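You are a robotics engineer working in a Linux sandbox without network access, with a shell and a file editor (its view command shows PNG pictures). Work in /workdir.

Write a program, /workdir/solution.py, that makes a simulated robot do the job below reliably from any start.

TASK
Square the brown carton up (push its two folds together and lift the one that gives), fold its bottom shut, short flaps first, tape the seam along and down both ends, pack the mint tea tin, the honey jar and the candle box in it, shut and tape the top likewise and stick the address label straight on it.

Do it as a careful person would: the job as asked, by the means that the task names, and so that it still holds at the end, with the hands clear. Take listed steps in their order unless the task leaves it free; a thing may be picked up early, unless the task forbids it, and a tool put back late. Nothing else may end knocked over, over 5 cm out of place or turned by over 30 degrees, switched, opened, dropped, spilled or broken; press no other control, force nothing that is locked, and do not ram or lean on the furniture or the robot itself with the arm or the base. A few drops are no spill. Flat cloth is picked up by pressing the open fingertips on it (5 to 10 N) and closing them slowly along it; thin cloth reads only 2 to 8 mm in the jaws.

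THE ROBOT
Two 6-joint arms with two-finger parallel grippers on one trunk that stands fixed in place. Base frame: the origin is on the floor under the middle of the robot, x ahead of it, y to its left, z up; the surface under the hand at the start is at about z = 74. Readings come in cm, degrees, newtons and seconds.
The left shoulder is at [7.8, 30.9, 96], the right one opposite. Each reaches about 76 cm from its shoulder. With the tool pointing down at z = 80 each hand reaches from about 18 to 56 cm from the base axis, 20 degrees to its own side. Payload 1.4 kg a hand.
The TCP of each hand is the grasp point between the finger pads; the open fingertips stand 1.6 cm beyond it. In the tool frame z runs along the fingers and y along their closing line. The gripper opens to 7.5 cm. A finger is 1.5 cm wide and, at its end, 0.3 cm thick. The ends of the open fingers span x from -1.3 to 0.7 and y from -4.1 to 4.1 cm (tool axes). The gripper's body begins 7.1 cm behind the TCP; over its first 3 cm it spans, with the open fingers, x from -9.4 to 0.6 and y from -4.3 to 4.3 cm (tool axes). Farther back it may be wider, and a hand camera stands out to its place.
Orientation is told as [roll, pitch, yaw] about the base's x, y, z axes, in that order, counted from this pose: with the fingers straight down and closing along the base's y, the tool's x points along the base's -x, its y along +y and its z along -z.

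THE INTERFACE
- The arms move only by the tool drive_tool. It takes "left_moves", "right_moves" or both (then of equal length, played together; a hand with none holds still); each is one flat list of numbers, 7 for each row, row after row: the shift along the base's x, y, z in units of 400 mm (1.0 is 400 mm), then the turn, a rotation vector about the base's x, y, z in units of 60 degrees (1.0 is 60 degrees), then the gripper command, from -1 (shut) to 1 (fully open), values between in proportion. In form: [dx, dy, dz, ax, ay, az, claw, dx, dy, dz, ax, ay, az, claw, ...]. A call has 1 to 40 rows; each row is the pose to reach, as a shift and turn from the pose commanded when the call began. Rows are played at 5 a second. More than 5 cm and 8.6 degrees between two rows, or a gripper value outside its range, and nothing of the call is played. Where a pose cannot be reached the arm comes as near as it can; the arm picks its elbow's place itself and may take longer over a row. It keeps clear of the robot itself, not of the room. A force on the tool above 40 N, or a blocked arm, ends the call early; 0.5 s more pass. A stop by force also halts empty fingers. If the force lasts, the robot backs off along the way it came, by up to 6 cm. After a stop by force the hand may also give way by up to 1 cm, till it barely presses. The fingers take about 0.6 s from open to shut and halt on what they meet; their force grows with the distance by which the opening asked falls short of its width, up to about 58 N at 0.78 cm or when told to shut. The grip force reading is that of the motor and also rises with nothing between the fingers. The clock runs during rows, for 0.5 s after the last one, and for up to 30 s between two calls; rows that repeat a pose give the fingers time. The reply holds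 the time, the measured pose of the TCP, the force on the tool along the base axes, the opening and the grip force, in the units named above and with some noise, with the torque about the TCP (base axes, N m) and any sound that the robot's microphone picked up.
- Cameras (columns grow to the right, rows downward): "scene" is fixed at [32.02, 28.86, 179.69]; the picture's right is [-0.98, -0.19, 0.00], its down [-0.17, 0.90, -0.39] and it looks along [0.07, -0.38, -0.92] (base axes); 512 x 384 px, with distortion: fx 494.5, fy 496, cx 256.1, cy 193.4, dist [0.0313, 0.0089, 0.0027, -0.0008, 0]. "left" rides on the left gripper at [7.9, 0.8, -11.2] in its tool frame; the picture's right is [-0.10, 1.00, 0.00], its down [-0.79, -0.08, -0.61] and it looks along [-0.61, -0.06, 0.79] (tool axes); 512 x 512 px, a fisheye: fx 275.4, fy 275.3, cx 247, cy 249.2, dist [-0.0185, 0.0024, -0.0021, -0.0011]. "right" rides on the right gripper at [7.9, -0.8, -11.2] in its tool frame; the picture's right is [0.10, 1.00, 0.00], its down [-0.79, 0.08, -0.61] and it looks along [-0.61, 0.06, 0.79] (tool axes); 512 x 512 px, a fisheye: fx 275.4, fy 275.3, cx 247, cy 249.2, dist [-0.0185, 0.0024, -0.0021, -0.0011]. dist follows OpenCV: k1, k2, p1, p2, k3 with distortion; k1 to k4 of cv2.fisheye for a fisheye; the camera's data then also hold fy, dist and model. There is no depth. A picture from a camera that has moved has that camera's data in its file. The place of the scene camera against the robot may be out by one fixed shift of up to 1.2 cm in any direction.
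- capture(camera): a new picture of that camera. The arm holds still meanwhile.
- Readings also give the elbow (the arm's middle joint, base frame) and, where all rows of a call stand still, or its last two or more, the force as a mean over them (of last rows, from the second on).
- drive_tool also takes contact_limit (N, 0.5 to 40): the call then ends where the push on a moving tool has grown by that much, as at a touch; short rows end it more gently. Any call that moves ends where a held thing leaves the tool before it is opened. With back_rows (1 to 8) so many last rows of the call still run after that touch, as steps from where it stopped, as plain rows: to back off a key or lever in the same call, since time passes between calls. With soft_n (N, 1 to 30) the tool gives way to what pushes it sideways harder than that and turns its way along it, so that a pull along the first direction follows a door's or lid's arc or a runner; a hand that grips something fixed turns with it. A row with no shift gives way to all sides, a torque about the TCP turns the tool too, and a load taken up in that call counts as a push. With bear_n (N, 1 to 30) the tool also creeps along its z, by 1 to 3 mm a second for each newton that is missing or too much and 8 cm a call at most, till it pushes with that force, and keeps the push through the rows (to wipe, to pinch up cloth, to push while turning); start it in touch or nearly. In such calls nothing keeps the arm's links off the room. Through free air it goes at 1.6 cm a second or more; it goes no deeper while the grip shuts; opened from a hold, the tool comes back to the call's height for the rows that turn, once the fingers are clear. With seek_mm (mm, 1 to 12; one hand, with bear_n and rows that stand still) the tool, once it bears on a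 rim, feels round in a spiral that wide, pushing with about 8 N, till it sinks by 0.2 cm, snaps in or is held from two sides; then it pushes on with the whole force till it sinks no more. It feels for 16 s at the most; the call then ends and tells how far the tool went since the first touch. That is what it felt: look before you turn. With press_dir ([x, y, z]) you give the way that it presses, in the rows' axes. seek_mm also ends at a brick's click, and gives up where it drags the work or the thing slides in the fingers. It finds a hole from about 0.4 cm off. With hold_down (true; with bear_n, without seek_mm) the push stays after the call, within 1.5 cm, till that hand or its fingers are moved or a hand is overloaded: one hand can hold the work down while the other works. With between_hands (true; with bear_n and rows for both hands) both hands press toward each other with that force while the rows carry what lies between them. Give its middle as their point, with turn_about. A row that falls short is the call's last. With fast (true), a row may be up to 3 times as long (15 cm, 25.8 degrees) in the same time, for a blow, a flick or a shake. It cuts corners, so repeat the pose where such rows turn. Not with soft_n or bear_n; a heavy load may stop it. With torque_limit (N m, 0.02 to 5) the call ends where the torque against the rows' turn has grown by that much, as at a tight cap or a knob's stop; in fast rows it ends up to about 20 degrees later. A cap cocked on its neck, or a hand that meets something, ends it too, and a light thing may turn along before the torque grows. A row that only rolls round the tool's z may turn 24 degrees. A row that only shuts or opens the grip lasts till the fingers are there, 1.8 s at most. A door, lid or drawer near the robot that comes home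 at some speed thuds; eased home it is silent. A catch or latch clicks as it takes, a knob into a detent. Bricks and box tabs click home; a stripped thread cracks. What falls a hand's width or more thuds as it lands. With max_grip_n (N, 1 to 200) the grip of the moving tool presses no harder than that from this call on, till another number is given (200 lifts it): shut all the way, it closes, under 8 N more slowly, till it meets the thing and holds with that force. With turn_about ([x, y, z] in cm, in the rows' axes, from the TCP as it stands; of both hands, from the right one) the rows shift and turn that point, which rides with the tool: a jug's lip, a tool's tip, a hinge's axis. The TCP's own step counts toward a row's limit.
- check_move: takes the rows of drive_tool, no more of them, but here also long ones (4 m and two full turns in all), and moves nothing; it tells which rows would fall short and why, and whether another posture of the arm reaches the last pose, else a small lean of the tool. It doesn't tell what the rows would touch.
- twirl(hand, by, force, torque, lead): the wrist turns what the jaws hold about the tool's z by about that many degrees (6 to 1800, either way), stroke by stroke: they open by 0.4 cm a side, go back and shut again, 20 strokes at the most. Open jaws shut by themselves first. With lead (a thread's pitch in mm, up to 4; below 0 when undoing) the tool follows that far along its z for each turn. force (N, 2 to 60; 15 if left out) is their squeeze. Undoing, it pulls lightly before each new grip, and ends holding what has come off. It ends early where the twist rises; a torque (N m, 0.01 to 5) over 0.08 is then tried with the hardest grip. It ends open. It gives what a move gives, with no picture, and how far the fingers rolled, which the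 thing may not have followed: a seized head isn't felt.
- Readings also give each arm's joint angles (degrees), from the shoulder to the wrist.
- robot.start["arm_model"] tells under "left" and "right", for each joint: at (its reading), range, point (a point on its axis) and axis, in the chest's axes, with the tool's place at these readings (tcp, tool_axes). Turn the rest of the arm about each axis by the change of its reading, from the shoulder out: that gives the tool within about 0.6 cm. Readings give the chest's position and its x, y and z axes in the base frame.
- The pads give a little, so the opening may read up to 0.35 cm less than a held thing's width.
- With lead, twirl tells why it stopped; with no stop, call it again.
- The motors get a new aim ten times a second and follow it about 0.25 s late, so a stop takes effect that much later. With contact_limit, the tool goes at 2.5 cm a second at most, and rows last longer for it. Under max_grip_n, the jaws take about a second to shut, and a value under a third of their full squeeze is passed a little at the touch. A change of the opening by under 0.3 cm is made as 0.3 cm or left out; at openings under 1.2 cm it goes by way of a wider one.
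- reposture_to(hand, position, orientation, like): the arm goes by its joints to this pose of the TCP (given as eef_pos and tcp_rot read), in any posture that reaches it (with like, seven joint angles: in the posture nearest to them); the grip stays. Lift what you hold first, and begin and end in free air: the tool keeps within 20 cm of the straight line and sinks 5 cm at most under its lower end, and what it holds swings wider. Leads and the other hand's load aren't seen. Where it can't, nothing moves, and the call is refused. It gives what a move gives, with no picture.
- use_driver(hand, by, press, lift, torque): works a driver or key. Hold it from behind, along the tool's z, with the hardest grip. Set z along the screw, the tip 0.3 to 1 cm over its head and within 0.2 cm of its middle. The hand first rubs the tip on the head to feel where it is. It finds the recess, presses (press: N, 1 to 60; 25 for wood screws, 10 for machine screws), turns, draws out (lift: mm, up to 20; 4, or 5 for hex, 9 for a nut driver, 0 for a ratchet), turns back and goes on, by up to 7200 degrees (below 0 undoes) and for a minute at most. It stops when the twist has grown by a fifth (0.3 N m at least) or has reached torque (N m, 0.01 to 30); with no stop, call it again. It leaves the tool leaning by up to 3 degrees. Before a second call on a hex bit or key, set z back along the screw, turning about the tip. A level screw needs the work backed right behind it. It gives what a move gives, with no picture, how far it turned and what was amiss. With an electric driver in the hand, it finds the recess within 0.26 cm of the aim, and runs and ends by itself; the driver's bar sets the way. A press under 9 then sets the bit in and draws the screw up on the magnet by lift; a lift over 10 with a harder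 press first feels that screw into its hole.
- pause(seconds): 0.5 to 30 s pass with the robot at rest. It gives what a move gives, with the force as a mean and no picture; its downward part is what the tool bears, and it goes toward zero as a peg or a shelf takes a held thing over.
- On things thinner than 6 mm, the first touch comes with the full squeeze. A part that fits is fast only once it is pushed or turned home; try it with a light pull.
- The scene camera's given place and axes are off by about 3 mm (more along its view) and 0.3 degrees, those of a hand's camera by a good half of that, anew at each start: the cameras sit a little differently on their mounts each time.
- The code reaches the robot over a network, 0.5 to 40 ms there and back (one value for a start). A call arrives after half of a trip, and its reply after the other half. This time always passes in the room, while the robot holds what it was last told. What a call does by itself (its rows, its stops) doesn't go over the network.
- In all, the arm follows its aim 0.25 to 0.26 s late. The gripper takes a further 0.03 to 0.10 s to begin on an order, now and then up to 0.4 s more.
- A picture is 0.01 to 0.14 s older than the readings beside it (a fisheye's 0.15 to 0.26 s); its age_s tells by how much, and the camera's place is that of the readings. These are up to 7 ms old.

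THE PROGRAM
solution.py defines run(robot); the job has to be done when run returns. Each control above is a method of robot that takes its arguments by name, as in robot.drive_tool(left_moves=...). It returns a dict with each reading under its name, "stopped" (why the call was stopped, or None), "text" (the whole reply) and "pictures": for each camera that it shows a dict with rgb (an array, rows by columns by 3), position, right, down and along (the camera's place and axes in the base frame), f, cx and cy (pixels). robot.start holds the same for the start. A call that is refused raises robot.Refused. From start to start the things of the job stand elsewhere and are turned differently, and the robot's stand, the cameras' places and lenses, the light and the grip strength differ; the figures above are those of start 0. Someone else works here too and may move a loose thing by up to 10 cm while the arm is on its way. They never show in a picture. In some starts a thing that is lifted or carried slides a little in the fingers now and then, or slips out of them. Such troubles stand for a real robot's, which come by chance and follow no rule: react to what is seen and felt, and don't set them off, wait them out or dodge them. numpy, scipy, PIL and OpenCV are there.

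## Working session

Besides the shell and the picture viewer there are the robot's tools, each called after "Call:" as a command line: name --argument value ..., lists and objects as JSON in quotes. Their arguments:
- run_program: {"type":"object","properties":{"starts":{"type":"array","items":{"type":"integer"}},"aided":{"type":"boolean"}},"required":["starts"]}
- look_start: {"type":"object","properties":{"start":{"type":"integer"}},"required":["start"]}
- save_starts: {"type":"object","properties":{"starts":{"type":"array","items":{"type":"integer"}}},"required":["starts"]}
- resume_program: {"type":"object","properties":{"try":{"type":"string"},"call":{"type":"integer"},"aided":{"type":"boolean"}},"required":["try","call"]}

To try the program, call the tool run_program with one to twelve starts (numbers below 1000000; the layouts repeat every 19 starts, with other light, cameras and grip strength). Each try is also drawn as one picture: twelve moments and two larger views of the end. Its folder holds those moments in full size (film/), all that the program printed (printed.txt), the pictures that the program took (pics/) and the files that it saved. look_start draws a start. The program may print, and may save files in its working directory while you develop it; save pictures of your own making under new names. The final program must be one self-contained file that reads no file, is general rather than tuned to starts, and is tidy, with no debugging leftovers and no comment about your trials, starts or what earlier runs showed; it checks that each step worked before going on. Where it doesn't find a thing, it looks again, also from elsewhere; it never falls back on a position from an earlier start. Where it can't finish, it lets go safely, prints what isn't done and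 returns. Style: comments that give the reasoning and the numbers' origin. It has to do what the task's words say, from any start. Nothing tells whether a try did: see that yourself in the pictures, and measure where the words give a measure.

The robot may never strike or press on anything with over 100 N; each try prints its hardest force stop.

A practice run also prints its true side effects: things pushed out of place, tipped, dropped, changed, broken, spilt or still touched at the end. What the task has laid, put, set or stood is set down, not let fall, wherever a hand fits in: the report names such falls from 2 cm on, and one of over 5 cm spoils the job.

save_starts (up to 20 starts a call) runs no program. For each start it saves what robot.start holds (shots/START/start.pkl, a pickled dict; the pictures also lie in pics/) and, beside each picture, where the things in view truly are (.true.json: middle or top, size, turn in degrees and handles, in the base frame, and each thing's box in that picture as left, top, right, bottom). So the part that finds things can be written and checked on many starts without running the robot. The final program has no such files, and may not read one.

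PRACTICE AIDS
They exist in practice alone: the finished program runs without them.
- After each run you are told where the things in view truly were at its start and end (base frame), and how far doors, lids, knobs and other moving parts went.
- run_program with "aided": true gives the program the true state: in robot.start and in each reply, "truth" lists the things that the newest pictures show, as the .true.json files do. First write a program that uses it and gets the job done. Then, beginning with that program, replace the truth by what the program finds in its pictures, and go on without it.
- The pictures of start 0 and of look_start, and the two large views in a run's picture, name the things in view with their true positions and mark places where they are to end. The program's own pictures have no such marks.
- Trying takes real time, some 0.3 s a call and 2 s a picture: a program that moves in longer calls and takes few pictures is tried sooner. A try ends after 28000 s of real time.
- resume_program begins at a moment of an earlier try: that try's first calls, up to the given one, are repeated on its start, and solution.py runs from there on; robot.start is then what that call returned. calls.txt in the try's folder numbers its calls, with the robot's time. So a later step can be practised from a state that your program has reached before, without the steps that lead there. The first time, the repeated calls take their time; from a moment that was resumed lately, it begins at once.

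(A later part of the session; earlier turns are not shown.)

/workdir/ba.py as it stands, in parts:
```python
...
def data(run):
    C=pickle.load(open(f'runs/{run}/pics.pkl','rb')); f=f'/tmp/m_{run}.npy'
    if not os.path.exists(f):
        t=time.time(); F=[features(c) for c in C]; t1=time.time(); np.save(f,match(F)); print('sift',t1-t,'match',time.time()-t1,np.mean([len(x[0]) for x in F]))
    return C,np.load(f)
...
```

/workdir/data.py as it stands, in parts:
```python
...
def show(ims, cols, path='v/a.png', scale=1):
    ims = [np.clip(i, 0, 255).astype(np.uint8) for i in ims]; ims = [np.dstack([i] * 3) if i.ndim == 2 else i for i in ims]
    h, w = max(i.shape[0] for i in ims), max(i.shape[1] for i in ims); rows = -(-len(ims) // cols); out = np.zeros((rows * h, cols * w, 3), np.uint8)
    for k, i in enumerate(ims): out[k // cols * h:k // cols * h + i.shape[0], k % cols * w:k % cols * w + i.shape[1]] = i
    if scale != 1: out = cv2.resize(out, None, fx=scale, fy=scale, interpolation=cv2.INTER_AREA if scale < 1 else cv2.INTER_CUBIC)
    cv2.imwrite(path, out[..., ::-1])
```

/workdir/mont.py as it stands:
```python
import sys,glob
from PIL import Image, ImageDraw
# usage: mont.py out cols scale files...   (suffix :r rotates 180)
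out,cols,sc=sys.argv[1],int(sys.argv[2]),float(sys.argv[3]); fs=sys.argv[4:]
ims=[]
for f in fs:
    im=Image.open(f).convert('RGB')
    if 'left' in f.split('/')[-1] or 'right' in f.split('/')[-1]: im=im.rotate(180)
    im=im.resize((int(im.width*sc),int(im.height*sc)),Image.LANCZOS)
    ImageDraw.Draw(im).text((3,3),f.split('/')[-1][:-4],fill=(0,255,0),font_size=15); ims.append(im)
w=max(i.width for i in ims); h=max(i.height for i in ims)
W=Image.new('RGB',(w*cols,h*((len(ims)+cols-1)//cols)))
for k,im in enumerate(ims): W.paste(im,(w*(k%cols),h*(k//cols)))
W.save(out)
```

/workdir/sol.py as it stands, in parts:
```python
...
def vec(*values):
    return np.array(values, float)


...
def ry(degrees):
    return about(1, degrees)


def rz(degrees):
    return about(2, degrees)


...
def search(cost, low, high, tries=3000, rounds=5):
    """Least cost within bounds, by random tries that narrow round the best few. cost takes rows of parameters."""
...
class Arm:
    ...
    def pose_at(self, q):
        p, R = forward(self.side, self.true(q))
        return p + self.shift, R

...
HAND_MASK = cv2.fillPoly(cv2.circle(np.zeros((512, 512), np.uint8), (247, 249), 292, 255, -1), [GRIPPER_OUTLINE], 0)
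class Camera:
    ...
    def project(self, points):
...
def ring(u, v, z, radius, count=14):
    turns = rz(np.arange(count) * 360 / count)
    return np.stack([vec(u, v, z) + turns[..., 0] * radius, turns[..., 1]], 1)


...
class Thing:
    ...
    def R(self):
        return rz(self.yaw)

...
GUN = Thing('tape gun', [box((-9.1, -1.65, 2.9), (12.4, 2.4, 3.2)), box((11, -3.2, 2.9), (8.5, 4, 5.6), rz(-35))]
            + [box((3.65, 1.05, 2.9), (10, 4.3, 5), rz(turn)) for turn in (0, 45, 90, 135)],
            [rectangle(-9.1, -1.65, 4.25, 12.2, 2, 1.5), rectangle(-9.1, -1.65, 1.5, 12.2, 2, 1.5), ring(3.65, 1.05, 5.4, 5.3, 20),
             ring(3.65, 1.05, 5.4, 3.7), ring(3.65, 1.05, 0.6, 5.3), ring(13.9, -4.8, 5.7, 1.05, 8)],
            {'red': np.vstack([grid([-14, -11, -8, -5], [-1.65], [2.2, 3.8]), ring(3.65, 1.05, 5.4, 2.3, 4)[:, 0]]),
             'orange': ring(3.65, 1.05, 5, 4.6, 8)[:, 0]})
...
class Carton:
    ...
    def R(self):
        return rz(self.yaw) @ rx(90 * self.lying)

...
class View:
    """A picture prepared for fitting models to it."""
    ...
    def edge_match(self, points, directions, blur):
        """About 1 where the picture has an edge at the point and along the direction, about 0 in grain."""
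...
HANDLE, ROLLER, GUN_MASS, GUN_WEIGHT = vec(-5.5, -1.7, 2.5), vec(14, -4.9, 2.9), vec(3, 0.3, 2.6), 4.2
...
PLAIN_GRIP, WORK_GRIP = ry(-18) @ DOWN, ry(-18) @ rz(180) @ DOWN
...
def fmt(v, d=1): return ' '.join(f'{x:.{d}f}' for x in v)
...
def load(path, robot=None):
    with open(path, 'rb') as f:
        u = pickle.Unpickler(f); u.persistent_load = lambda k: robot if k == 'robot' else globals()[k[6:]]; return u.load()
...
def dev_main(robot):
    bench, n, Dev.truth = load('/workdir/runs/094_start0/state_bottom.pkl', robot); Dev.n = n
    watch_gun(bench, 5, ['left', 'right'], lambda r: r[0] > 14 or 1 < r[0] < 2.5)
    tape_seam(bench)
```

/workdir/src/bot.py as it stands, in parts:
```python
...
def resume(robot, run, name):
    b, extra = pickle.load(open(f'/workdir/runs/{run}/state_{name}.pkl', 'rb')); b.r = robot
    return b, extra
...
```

```bash
cd /workdir; grep -a "^<\|TAPE\|Trouble\|LOOK" runs/100_start0/out.txt | sed 's/th=.*t90//; s/[lr]b=[0-9]* //g' | cut -c1-130; ls runs/100_start0/pics/*.png | sed 's/.*\///' | tr '\n' ' '; cat p/f_see.py
```

```text
  LOOK tape gun 44.7 -64.4 19.5  moved -0.1 -0.2 -0.5 score 0.66 err 0.3 0.0 0.0 0.5
  LOOK carton 38.2 -19.9 -56.3 skew 86 moved 0.2 0.1 -0.4 score 0.39 err 0.4 0.2 0.0 0.7
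<362> want 15.0 -1.1 -2.8 | is 14.4 -1.3 -3.2 lean 126 tilt 0.3 twist 0.4 F -5 -0 -3  Bb=86 
<365> want 15.0 -1.1 -2.8 | is 14.5 -1.4 -3.2 lean 126 tilt 0.4 twist 0.3 F -7 -1 -5  Bb=86 
<368> want 15.0 -1.1 -2.8 | is 14.6 -1.2 -3.0 lean 126 tilt 0.3 twist 0.2 F -7 -1 -4  Bb=86 
<371> want 12.6 -1.1 -1.5 | is 13.0 -0.8 -0.9 lean 126 tilt -0.5 twist -0.2 F 9 0 -3  Bb=86 
<372> want 12.4 -1.1 1.2 | is 12.7 -0.8 2.2 lean 123 tilt -1.2 twist 0.3 F 4 1 -8 >>rip Bb=86 
<373> want 12.4 -1.1 4.5 | is 12.3 -0.8 5.9 lean 120 tilt -1.4 twist 0.4 F 4 -0 -7 >>rip Bb=86 
<374> want 12.2 -1.1 6.2 | is 12.7 -0.8 7.3 lean 113 tilt -1.3 twist 0.2 F 7 1 -2  Bb=86 
<375> want 10.8 -1.1 7.2 | is 11.4 -0.7 8.3 lean 104 tilt -1.4 twist 0.4 F 5 0 -1  Bb=86 
<376> want 8.0 -1.1 6.3 | is 8.0 -1.3 6.7 lean 100 tilt 0.3 twist -0.4 F 5 -1 2 >>rip Bb=87 
<377> want 3.0 -1.1 6.3 | is 2.9 -1.4 6.7 lean 100 tilt 0.3 twist -0.1 F 4 -1 3 >>rip Bb=87 
<378> want 2.0 -1.1 6.3 | is 1.9 -1.4 6.7 lean 100 tilt 0.3 twist -0.3 F 4 0 2 >>rip Bb=87 
<387> want -0.5 -1.1 6.1 | is -1.7 -1.4 6.8 lean 96 tilt 0.5 twist 0.3 F 3 1 4 >>rip Bb=87 
<388> want -3.0 -1.1 6.2 | is -4.2 -1.3 6.8 lean 90 tilt 0.1 twist 0.8 F 2 1 3 >>rip Bb=87 
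<389> want -5.4 -1.1 6.1 | is -6.7 -1.0 6.8 lean 83 tilt -0.3 twist 1.6 F 1 2 3 >>rip Bb=87 
<390> want -7.6 -1.1 6.1 | is -9.1 -0.7 6.9 lean 75 tilt -0.6 twist 1.7 F 0 -0 3 >>rip Bb=87 
<391> want -9.6 -1.1 6.3 | is -11.2 -0.2 7.4 lean 67 tilt -1.6 twist 1.8 F 2 -2 -7  Bb=87 
<392> want -11.1 -1.1 6.6 | is -12.7 -0.0 7.3 lean 59 tilt -1.3 twist 1.6 F 3 -2 -7  Bb=87 
<393> want -12.8 -1.1 7.1 | is -14.5 -0.1 7.6 lean 49 tilt -0.9 twist 1.2 F 3 -1 -6  Bb=87 
<394> want -14.3 -1.1 6.8 | is -15.9 -0.1 7.0 lean 41 tilt -0.7 twist 1.3 F 4 -2 -6  Bb=87 
<396> want -12.4 -1.1 1.3 | is -11.8 -1.0 2.7 lean 36 tilt 0.0 twist -1.1 F -3 -1 -1 >>rip Bb=87 
<397> want -12.4 -1.1 -1.3 | is -11.8 -0.9 0.1 lean 40 tilt -0.5 twist -1.6 F -6 1 -4  Bb=87 
<398> want -12.4 -1.1 -1.4 | is -11.8 -0.5 0.1 lean 52 tilt -1.2 twist -1.2 F -6 1 -2 >>snap Bb=87 
<399> want -12.4 -1.1 -1.3 | is -11.9 -0.5 0.1 lean 55 tilt -1.0 twist -1.1 F -7 -0 -2  Bb=87 
<400> want -15.5 -1.1 -0.5 | is -16.5 -0.0 0.4 lean 58 tilt -1.2 twist 0.6 F 5 -2 -7  Bb=87 
<401> want -15.9 -1.1 3.8 | is -16.8 -0.0 5.0 lean 62 tilt -1.8 twist -0.1 F -1 -0 -7  Bb=87 
<402> want -16.4 -1.1 8.1 | is -17.3 -0.1 9.4 lean 66 tilt -1.8 twist -0.0 F 0 0 -6  Bb=87 
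<403> want -16.5 -1.1 9.0 | is -17.2 -0.2 10.3 lean 67 tilt -1.7 twist -0.2 F -1 0 -6  Bb=87 
  LOOK tape gun 44.4 -64.3 20.6  moved -0.3 0.1 1.1 score 0.71 err 0.2 0.2 0.0 0.6
  TAPE right end 25 0 0 0 0 0 0 0 0 0 0 0 0 0 0 0 [0.  0.1 0. ]
  TAPE seam 41 46 45 43 41 39 36 34 33 31 29 28 32 33 22 23 22 23 23 25 24 [0.7 1.  0.4]
  TAPE left end 53 25 0 0 0 0 0 0 0 0 0 0 0 0 0 0 [1. 0. 0.]
388_scene.png 391_right.png 392_scene.png 401_left.png 402_scene.png 410_left.png 411_right.png 413_left.png 414_right.png 416_left.png 417_right.png 426_left.png 427_right.png 462_right.png 463_scene.png 465_left.png 467_right.png 468_scene.png # ---------------------------------------------------------------- seeing

def hidden(eye, points, boxes):
    """Whether a box stands between the eye and each point. The boxes count as a little smaller than they are."""
    start = points + unit(eye - points) * 0.3
    blocked = np.zeros(points.shape[:-1], bool)
    for centre, R, half in boxes:
        a, way = (start - centre) @ R, (eye - start) @ R + 1e-9
        reach = np.sign(way) * np.maximum(half - 0.3, 0.02)
        blocked |= np.maximum(((-reach - a) / way).max(-1), 0) < np.minimum(((reach - a) / way).min(-1), 1)
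    return blocked


class View:
    """A picture prepared for fitting models to it."""

    def __init__(self, camera, rig):
        self.camera = camera
        self.free = self.free_of_robot(rig)
        rgb = camera.rgb.astype(np.float32)
        # The table, which fills most of the picture, gives the camera's brightness and colour cast.
        light = np.log(cv2.GaussianBlur(rgb, (0, 0), 1) + 12) @ np.float32([[1 / 3, 1, 0], [1 / 3, -1, 1], [1 / 3, 0, -1]])
        table = camera.project(grid(range(28, 58, 2), range(-60, 30, 2), [TABLE]))[None]
        table = self.read(light, table)[self.read(self.free, table) > 0.9]
        self.tint = light - np.float32(np.median(table[table[:, 1] > 0.15] if len(table) > 30 else light[self.free > 0], 0))
        # Edges as vectors of twice their angle, so that opposite gradients add up and grain cancels out.
        smooth = np.sqrt(cv2.GaussianBlur(rgb, (0, 0), 0.8))
        gx, gy = cv2.Sobel(smooth, -1, 1, 0), cv2.Sobel(smooth, -1, 0, 1)
        energy = (gx * gx + gy * gy).sum(-1)
        scale = self.free / (energy + cv2.GaussianBlur(energy, (0, 0), 2) + 4 * np.median(energy[self.free > 0]))
        self.edges = np.dstack([(gy * gy - gx * gx).sum(-1) * scale, -2 * (gx * gy).sum(-1) * scale])
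        self.blurred = {}

    def free_of_robot(self, rig):
        camera = self.camera
        mask = camera.mask.copy()
        boxes = BODY[1:] if camera.name == 'scene' else []
        for arm in rig.arms:
            q, gap = camera.postures[arm.name]
            if arm.name == camera.name:
                # Each finger moves about 22 pixels for each cm that it opens.
                for half, side in ((GRIPPER_OUTLINE[:8], 1), (GRIPPER_OUTLINE[8:], -1)):
                    cv2.fillConvexPoly(mask, cv2.convexHull(np.int32([*half, *(half + (side * 11 * gap, 0))])), 0) if gap > 1 else None
            else:
                boxes = boxes + link_boxes(arm.side, arm.true(q), gap, arm.shift)
        for centre, R, half in boxes:
            corners = centre + grid(*[(-1, 0, 1)] * 3) * (half + 0.5) @ R.T
            ahead = unit(corners - camera.p) @ camera.R[:, 2] > 0.2
            if ahead.sum() > 2:
                cv2.fillConvexPoly(mask, cv2.convexHull(np.int32(camera.project(corners[ahead]))), 0)
        return np.float32(cv2.erode(mask, np.ones((5, 5)), borderValue=0) > 0)

    @staticmethod
    def read(picture, pixels):
        return cv2.remap(picture, pixels.astype(np.float32), None, cv2.INTER_LINEAR)

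    def sees(self, points, boxes):
        return self.read(self.free, self.camera.project(points)[None])[0] * ~hidden(self.camera.p, points, boxes)

    def edge_match(self, points, directions, blur):
        """About 1 where the picture has an edge at the point and along the direction, about 0 in grain."""
        if blur not in self.blurred:
            self.blurred[blur] = cv2.GaussianBlur(self.edges, (0, 0), blur) * (1.3 + 0.5 * blur)
        pixels = self.camera.project(points)
        way = unit(self.camera.project(points + directions * 0.1) - pixels + 1e-6)
        found = self.read(self.blurred[blur], pixels)
        return found[..., 0] * (way[..., 0] ** 2 - way[..., 1] ** 2) + found[..., 1] * 2 * way[..., 0] * way[..., 1]

    def tint_match(self, points, tints):
        pixels = self.camera.project(points)
        off = (self.read(self.tint, pixels) - tints) / TINT_SPREAD
        free = self.read(self.free, pixels)
        return np.exp(-dot(off, off) / 2) * free, free


def colour_score(views, thing):
    if not thing.spots:
        return 0
    points = thing.placed(np.vstack(list(thing.spots.values())))
    tints = np.vstack([[TINTS[name]] * len(own) for name, own in thing.spots.items()])
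    match, seen = sum(np.array(view.tint_match(points, tints)) for view in views)
    return (match / (seen + 1)).mean(-1)


def edge_score(views, model, boxes, blur, samples):
    """A function that tells for an array of models how well the edges are found that are in sight as this one stands.

    A score of 0.5 means that most of them are.
    """
    seen = np.array([view.sees(model.edges()[0], boxes + model.boxes()) > 0.9 for view in views])
    pick = np.random.default_rng(0).permutation(np.flatnonzero(seen.any(0)))[:samples]
    seen = seen[:, pick]

    def score(models):
        points, directions = np.broadcast_arrays(*models.edges(pick))
        found = [view.edge_match(points[:, own], directions[:, own], blur).sum(1) for view, own in zip(views, seen) if own.any()]
        return sum(found, np.zeros(len(points))) / max(seen.sum(), 12)

    return score


def vary(model, reach, score, tries):
    """The model with the fields named in reach changed, by no more than that, so that its score is highest."""
    now, span = vec(*[getattr(model, name) for name in reach]), vec(*reach.values())
    best, least = search(lambda x: -score(replace(model, **dict(zip(reach, x.T)))), now - span, now + span, tries, 3)
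    return replace(model, **dict(zip(reach, best))), -least


def locate(views, model, far, turn, others=(), **more):
    """Finds a thing within far cm and turn degrees of where the model has it; more: other fields to fit, and by how much.

    Returns the fitted model and its score.
    """
    boxes, guesses = boxes_of(others), [model]
    radius = norm((model.edges()[0] - model.at())[:, :2]).max()
    if far > 2:
        steps, turns = np.arange(-far, far, 1.3), np.linspace(-turn, turn, 1 + 2 * round(turn * radius / 90))
        places = grid(model.x + steps, model.y + steps, model.yaw + turns)
        by_edges, scores = edge_score(views, model, boxes, 5, 50), []
        for part in np.array_split(places, 1 + len(places) // 3000):
            models = replace(model, x=part[:, 0], y=part[:, 1], yaw=part[:, 2])
            # A thing does not stand in another one: the tin's lid is as golden as the jar's.
            scores.append((colour_score(views, models) if model.spots else by_edges(models)) - (box_distance(models.at(0, 0, 4), boxes) < 1))
        scores, guesses = np.concatenate(scores), []
        # Creases and print look much like edges, so the best few places all get a closer look.
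        for _ in range(2 if model.spots else 5):
            x, y, yaw = places[scores.argmax()]
            guesses.append(replace(model, x=x, y=y, yaw=yaw))
            scores[norm(places[:, :2] - (x, y)) < 3] = -9
    reach, fits = dict(x=2, y=2, yaw=min(turn, 200 / radius), **more), []
    for guess in guesses:
        points = guess.edges()[0]
        near = sorted(views, key=lambda view: -view.sees(points, boxes).mean() / norm(view.camera.p - guess.at()))[:6]
        by_edges = edge_score(near, guess, boxes, 3.5, 70)
        guess = vary(guess, reach, lambda models: by_edges(models) + colour_score(near, models) / 2, 700)[0]
        guess, score = vary(guess, {name: span * 0.3 for name, span in reach.items()}, edge_score(near, guess, boxes, 2, 120), 150)
        fits.append((score + colour_score(near, replace(guess, x=vec(guess.x))), guess, near))
    _, model, near = max(fits, key=lambda fit: fit[0])
    return vary(model, {name: span * 0.12 for name, span in reach.items()}, edge_score(near, model, boxes, 1, 400), 100)


def flap_angle(views, carton, name, low, high):
    """The angle in this range at which the pictures show the flap's edges best, and its score."""
    panel = 4 + (SHORT + LONG).index(name)
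    angles = np.arange(low, high + 1, 1.5)
    points, directions = replace(carton, **{name: angles}).edges(CARTON_MARKS[:, 0] == panel)
    boxes = [solid for i, solid in enumerate(carton.boxes()) if i != panel]
    found = seen = 0
    for view in views:
        weights = view.sees(points.reshape(-1, 3), boxes).reshape(len(angles), -1)
        found, seen = found + (view.edge_match(points, directions, 1.5) * weights).sum(1), seen + weights.sum(1)
    score = found / np.maximum(seen, 0.5 * len(views) * points.shape[1])
    return angles[score.argmax()], score.max()
```

```bash
cd /workdir; P=runs/100_start0/pics; python3 mont.py v/a.png 3 0.9 $P/416_left.png $P/417_right.png $P/426_left.png $P/427_right.png $P/465_left.png $P/467_right.png
```

```text
(no output)
```

View /workdir/v/a.png

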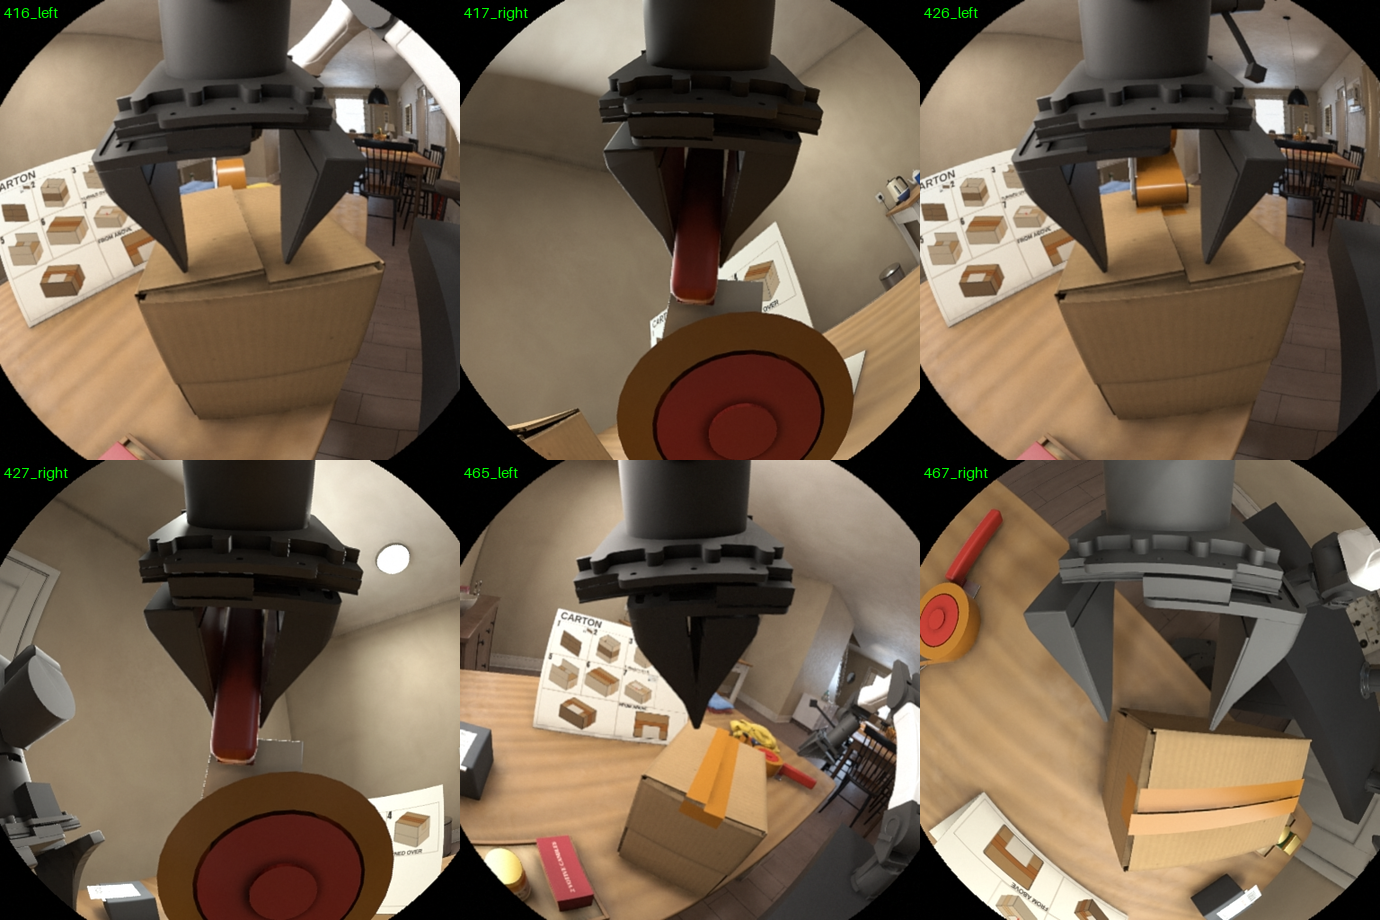

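```bash
cd /workdir; cat data.py | head -40; sed -n 1,75p p/e_things.py | cut -c1-200; sed -n 92,170p p/e_things.py | cut -c1-200
```

```text
from sol import *
import glob, json
def rundir(n): return f'/workdir/runs/{79 if n < 10 else 80:03d}_start{n}'
def calib(n): return load(f'/workdir/cal/{n}.pkl')
def show(ims, cols, path='v/a.png', scale=1):
    ims = [np.clip(i, 0, 255).astype(np.uint8) for i in ims]; ims = [np.dstack([i] * 3) if i.ndim == 2 else i for i in ims]
    h, w = max(i.shape[0] for i in ims), max(i.shape[1] for i in ims); rows = -(-len(ims) // cols); out = np.zeros((rows * h, cols * w, 3), np.uint8)
    for k, i in enumerate(ims): out[k // cols * h:k // cols * h + i.shape[0], k % cols * w:k % cols * w + i.shape[1]] = i
    if scale != 1: out = cv2.resize(out, None, fx=scale, fy=scale, interpolation=cv2.INTER_AREA if scale < 1 else cv2.INTER_CUBIC)
    cv2.imwrite(path, out[..., ::-1])
# ---------------------------------------------------------------- what the things look like

# Colours as brightness, log(red/green) and log(green/blue), each against the table's, as the pictures show them.
TINTS = {'red': (-0.35, 0.72, -0.13), 'crimson': (-0.35, 0.58, -0.33), 'orange': (-0.2, 0.2, 0.48), 'gold': (0.05, -0.08, 0.33),
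         'green': (-0.85, -0.5, 0), 'white': (0.45, -0.21, -0.28), 'black': (-0.5, -0.22, -0.31), 'wood': (0, 0, 0)}
TINT_SPREAD = vec(0.45, 0.14, 0.18)


def rectangle(u, v, z, length, width, step=2.5):
    """Points along a level rectangle and its direction there, as an array of (point, direction)."""
    corners = vec(u, v, z) + vec((-1, -1, 0), (1, -1, 0), (1, 1, 0), (-1, 1, 0)) * vec(length, width, 0) / 2
    marks = []
    for a, b in zip(corners, np.roll(corners, -1, 0)):
        count = max(1, round(norm(b - a) / step))
        marks += [(a + (b - a) * t, unit(b - a)) for t in (np.arange(count) + 0.5) / count]
    return np.array(marks)


def ring(u, v, z, radius, count=14):
    turns = rz(np.arange(count) * 360 / count)
    return np.stack([vec(u, v, z) + turns[..., 0] * radius, turns[..., 1]], 1)


def posts(length, width, *heights):
    return np.array([(point, Z) for point in grid([-length / 2, length / 2], [-width / 2, width / 2], heights)])


def point_of(x, y, z):
    return np.stack(np.broadcast_arrays(x, y, z), -1)


@dataclass
class Thing:
    """A rigid thing, in its own frame: u along it, v across it and the height above the table.

    Its place may be given by arrays, for as many places at once.
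    """
    name: str
    solids: list       # boxes that fill it
    marks: list        # its sharp edges, as (point, direction)
    spots: dict        # colour: points that show this colour from most sides
    x: float = 0
    y: float = 0
    yaw: float = 0
    z: float = TABLE

    @property
    def R(self):
        return rz(self.yaw)

    def at(self, u=0.0, v=0.0, z=0.0):
        return point_of(self.x, self.y, self.z) + self.R @ vec(u, v, z)

    def placed(self, points):
        return self.at()[..., None, :] + points @ np.swapaxes(self.R, -1, -2)

    def boxes(self):
        return [(self.at(*centre), self.R @ R, half) for centre, R, half in self.solids]

    def edges(self, pick=slice(None)):
        marks = np.vstack(self.marks)[pick]
        return self.placed(marks[:, 0]), marks[:, 1] @ np.swapaxes(self.R, -1, -2)


# All sizes are measured in the pictures. The goods stand on the tray's floor, 0.6 cm above the table.
TIN = Thing('mint tea tin', [box((0, 0, 4), (5, 5, 6.8))],
            [rectangle(0, 0, 7.35, 4.9, 4.9, 1.3), rectangle(0, 0, 6.2, 5, 5), rectangle(0, 0, 0.6, 4.8, 4.8), posts(4.8, 4.8, 2, 3.5, 5)],
            {'green': grid([-1.9, 1.9], [-1.9, 1.9], [1.3, 5.3]), 'gold': grid([-1.5, 1.5], [-1.5, 1.5], [7.3])})
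JAR = Thing('honey jar', [box((0, 0, 3.8), (4.5, 4.5, 6.4), rz(turn)) for turn in (0, 45)],
            [ring(0, 0, 7, 2.35), ring(0, 0, 5.8, 2.45), ring(0, 0, 0.6, 2.45)],
            {'gold': ring(0, 0, 7, 1.7, 8)[:, 0], 'orange': ring(0, 0, 5, 2.3, 6)[:, 0]})
CANDLES = Thing('candle box', [box((0, 0, 3.1), (9, 4.6, 5))],
                [rectangle(0, 0, 5.6, 9, 4.6, 1.5), rectangle(0, 0, 0.6, 9, 4.6), posts(9, 4.6, 1.8, 3.1, 4.4)],
                {'crimson': grid([-3.7, -1.2, 1.2, 3.7], [-1.6, 1.6], [1.5, 5])})
TRAY = Thing('tray', [box((0, 0, 0.7), (22, 14, 1.4))], [rectangle(0, 0, 0.8, 21.3, 13.4, 1.5)], {})
SHORT, LONG = ('left', 'right'), ('near', 'far')
# Points on its panels' edges: the panel, how far along each of its two sides, and which side the edge runs along.
# The hinges are left to the walls, and the corners to the long walls.
CARTON_MARKS = np.array([(panel, s, t, 1) for panel in range(12) for t in (1, -1)[:1 + (panel < 4)]
                         for s in np.linspace(-0.85, 0.85, 5 if panel % 4 < 2 else 7)]
                        + [(panel, s, t, 2) for panel in range(2, 12) for s in (1, -1) for t in (-0.6, 0, 0.6)])


@dataclass
class Carton:
    """u runs to its right end, v to its far wall and w to the end that is up. Lying, that end faces the robot.

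    Its place and angles may be given by arrays, for as many cartons at once.
    """
    x: float
    y: float
    yaw: float
    skew: float = 90       # the angle between its walls
    left: float = 0        # the flaps at the end that is up: 0 in line with their walls and 90 shut
    right: float = 0
    near: float = 0
    far: float = 0
    under: float = 0       # all flaps at the other end
    lying: float = 0       # 1 on its near wall, 0 on its end, and between the two while it is turned
    name = 'carton'
    spots = {}

    @property
    def R(self):
        return rz(self.yaw) @ rx(90 * self.lying)

    def at(self, u=0.0, v=0.0, w=0.0):
        z = (0.2 + WIDTH / 2 * sin(self.skew)) * sin(90 * self.lying) + (HEIGHT / 2 + max(0.2, FLAP * cos(self.under))) * cos(90 * self.lying)
        return point_of(self.x, self.y, TABLE + z) + self.R @ vec(u, v, w)

    def slid(self, u):
        return replace(self, x=self.x + u * cos(self.yaw), y=self.y + u * sin(self.yaw))

    def wall(self, name):
        """The middle of a wall, half its length as a vector, and its inward normal."""
        R = self.R
        along, across = R[..., 0] * LENGTH / 2, apply(R, rz(self.skew)[..., 0]) * WIDTH / 2
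        side = -1 if name in ('left', 'near') else 1
        if name in SHORT:
            return self.at() + side * along, across, side * unit(np.cross(R[..., 2], across))
        return self.at() + side * across, along, -side * R[..., 1]

    def flap(self, name, angle, end=1):
        """The middle of a flap's hinge, the flap's direction from there, and the direction in which it folds."""
        middle, _, inward = self.wall(name)
        up, angle = end * self.R[..., 2], np.asarray(angle)[..., None]
        # The short flaps fold in under the long ones, so their hinges lie a board's thickness lower.
        return middle + up * (HEIGHT / 2 - 0.4 * (name in SHORT)), up * cos(angle) + inward * sin(angle), inward * cos(angle) - up * sin(angle)

    def panels(self):
        """The walls, the upper flaps and the other flaps, each as its middle and half of each of its sides."""
        walls, flaps = [], {1: [], -1: []}
        for name in SHORT + LONG:
            middle, along, _ = self.wall(name)
            walls += [middle, along, self.R[..., 2] * (HEIGHT / 2 - 0.4 * (name in SHORT))]
            for end, angle in ((1, getattr(self, name)), (-1, self.under)):
                hinge, out, _ = self.flap(name, angle, end)
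                flaps[end] += [hinge + out * FLAP / 2, along - unit(along) * 0.2, out * FLAP / 2]
        vectors = np.stack(np.broadcast_arrays(*walls, *flaps[1], *flaps[-1]), -2)
        return vectors.reshape(*vectors.shape[:-2], 12, 3, 3)

    def boxes(self):
        return [(middle, np.column_stack([unit(a), unit(b), unit(np.cross(a, b))]), vec(norm(a), norm(b), BOARD / 2))
                for middle, a, b in self.panels()]

    def edges(self, pick=slice(None)):
        panel, s, t, way = CARTON_MARKS[pick].T
        panels, panel = self.panels(), panel.astype(int)
        points = panels[..., panel, 0, :] + s[:, None] * panels[..., panel, 1, :] + t[:, None] * panels[..., panel, 2, :]
        return points, unit(panels)[..., panel, way.astype(int), :]


def boxes_of(things):
    return [solid for thing in things for solid in thing.boxes()]
```

```bash
cd /workdir; cat >> data.py <<'E'
def pictures(run, state=None):
    d = glob.glob(f'/workdir/runs/{run}')[0]; cams = load(d + '/pics.pkl')
    files = sorted(f for f in glob.glob(d + '/pics/*.png') if '/000_' not in f)[-len(cams):]
    for c, f in zip(cams, files):
        assert c.name in f, (c.name, f)
        c.rgb = cv2.imread(f)[..., ::-1].copy(); c.file = f[f.rindex('/') + 1:-4]; c.mask = HAND_MASK if c.fisheye else np.full(c.rgb.shape[:2], 255, np.uint8)
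    return {c.file: c for c in cams}
def dots(im, c, pts, col=(0, 255, 0), k=1):
    for p in c.project(pts): cv2.circle(im, tuple(int(v) for v in (p + 0.5) * k), 2, col, -1)
    return im
E
cat > /tmp/q.py <<'E'
import sys; sys.path.insert(0,'/workdir')
from data import *
bench,n,_=load('/workdir/runs/094_start0/state_bottom.pkl',None); rig=bench.rig
P=pictures('100_start0'); ims=[]
marks=np.vstack([ring(3.65,1.05,5.4,5.3,40),ring(3.65,1.05,5.4,3.7,30)])
for k in ('411_right','427_right'):
    c=P[k]; v=View(c,rig); p,R=rig.right.pose_at(c.postures['right'][0]); G=R@WORK_GRIP.T
    def place(x,m):
        Rg=G@ry(x[:,3])@rz(x[:,4]); return (p+x[:,:3]@G.T)[:,None]+(m[:,0]-HANDLE)@np.swapaxes(Rg,-1,-2), m[:,1]@np.swapaxes(Rg,-1,-2)
    for span in ((1.5,.01,1.5,.01,.01),(1.5,.5,.01,8,.01),(1.5,.5,1.5,8,.01)):
        span=vec(*span); x=0*span
        for blur,s in ((5,1),(2,.4),(1,.15)):
            x,l=search(lambda x:-v.edge_match(*place(x,marks),blur).mean(1),x-span*s,x+span*s,1500,4)
        Rg=ry(x[3])@rz(x[4]); print(k,fmt(x,2),'%.2f'%-l,'roller off',x[:3]+Rg@(ROLLER-HANDLE)-(ROLLER-HANDLE))
    im=cv2.resize(c.rgb,None,fx=1.5,fy=1.5); dots(im,c,place(x[None]*0,np.vstack(GUN.marks))[0][0],(0,255,0),1.5); dots(im,c,place(x[None],marks)[0][0],(0,200,255),1.5); ims.append(im[:560,100:700])
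show(ims,2,'/workdir/v/a.png')
E
python3 /tmp/q.py
```

```text
411_right -0.24 -0.02 -0.24 -0.00 -0.01 0.53 roller off [-0.2 -0.  -0.2]
411_right -0.28 -0.09 0.01 0.83 0.01 0.62 roller off [-0.3 -0.1 -0.3]
411_right -0.25 -0.09 -0.05 0.42 -0.01 0.62 roller off [-0.3 -0.1 -0.2]
427_right -0.26 -0.01 -0.16 0.00 -0.00 0.59 roller off [-0.3 -0.  -0.2]
427_right -0.28 -0.05 -0.00 0.72 0.00 0.64 roller off [-0.3 -0.1 -0.2]
427_right -0.28 -0.05 -0.04 0.48 -0.01 0.64 roller off [-0.3 -0.1 -0.2]
```

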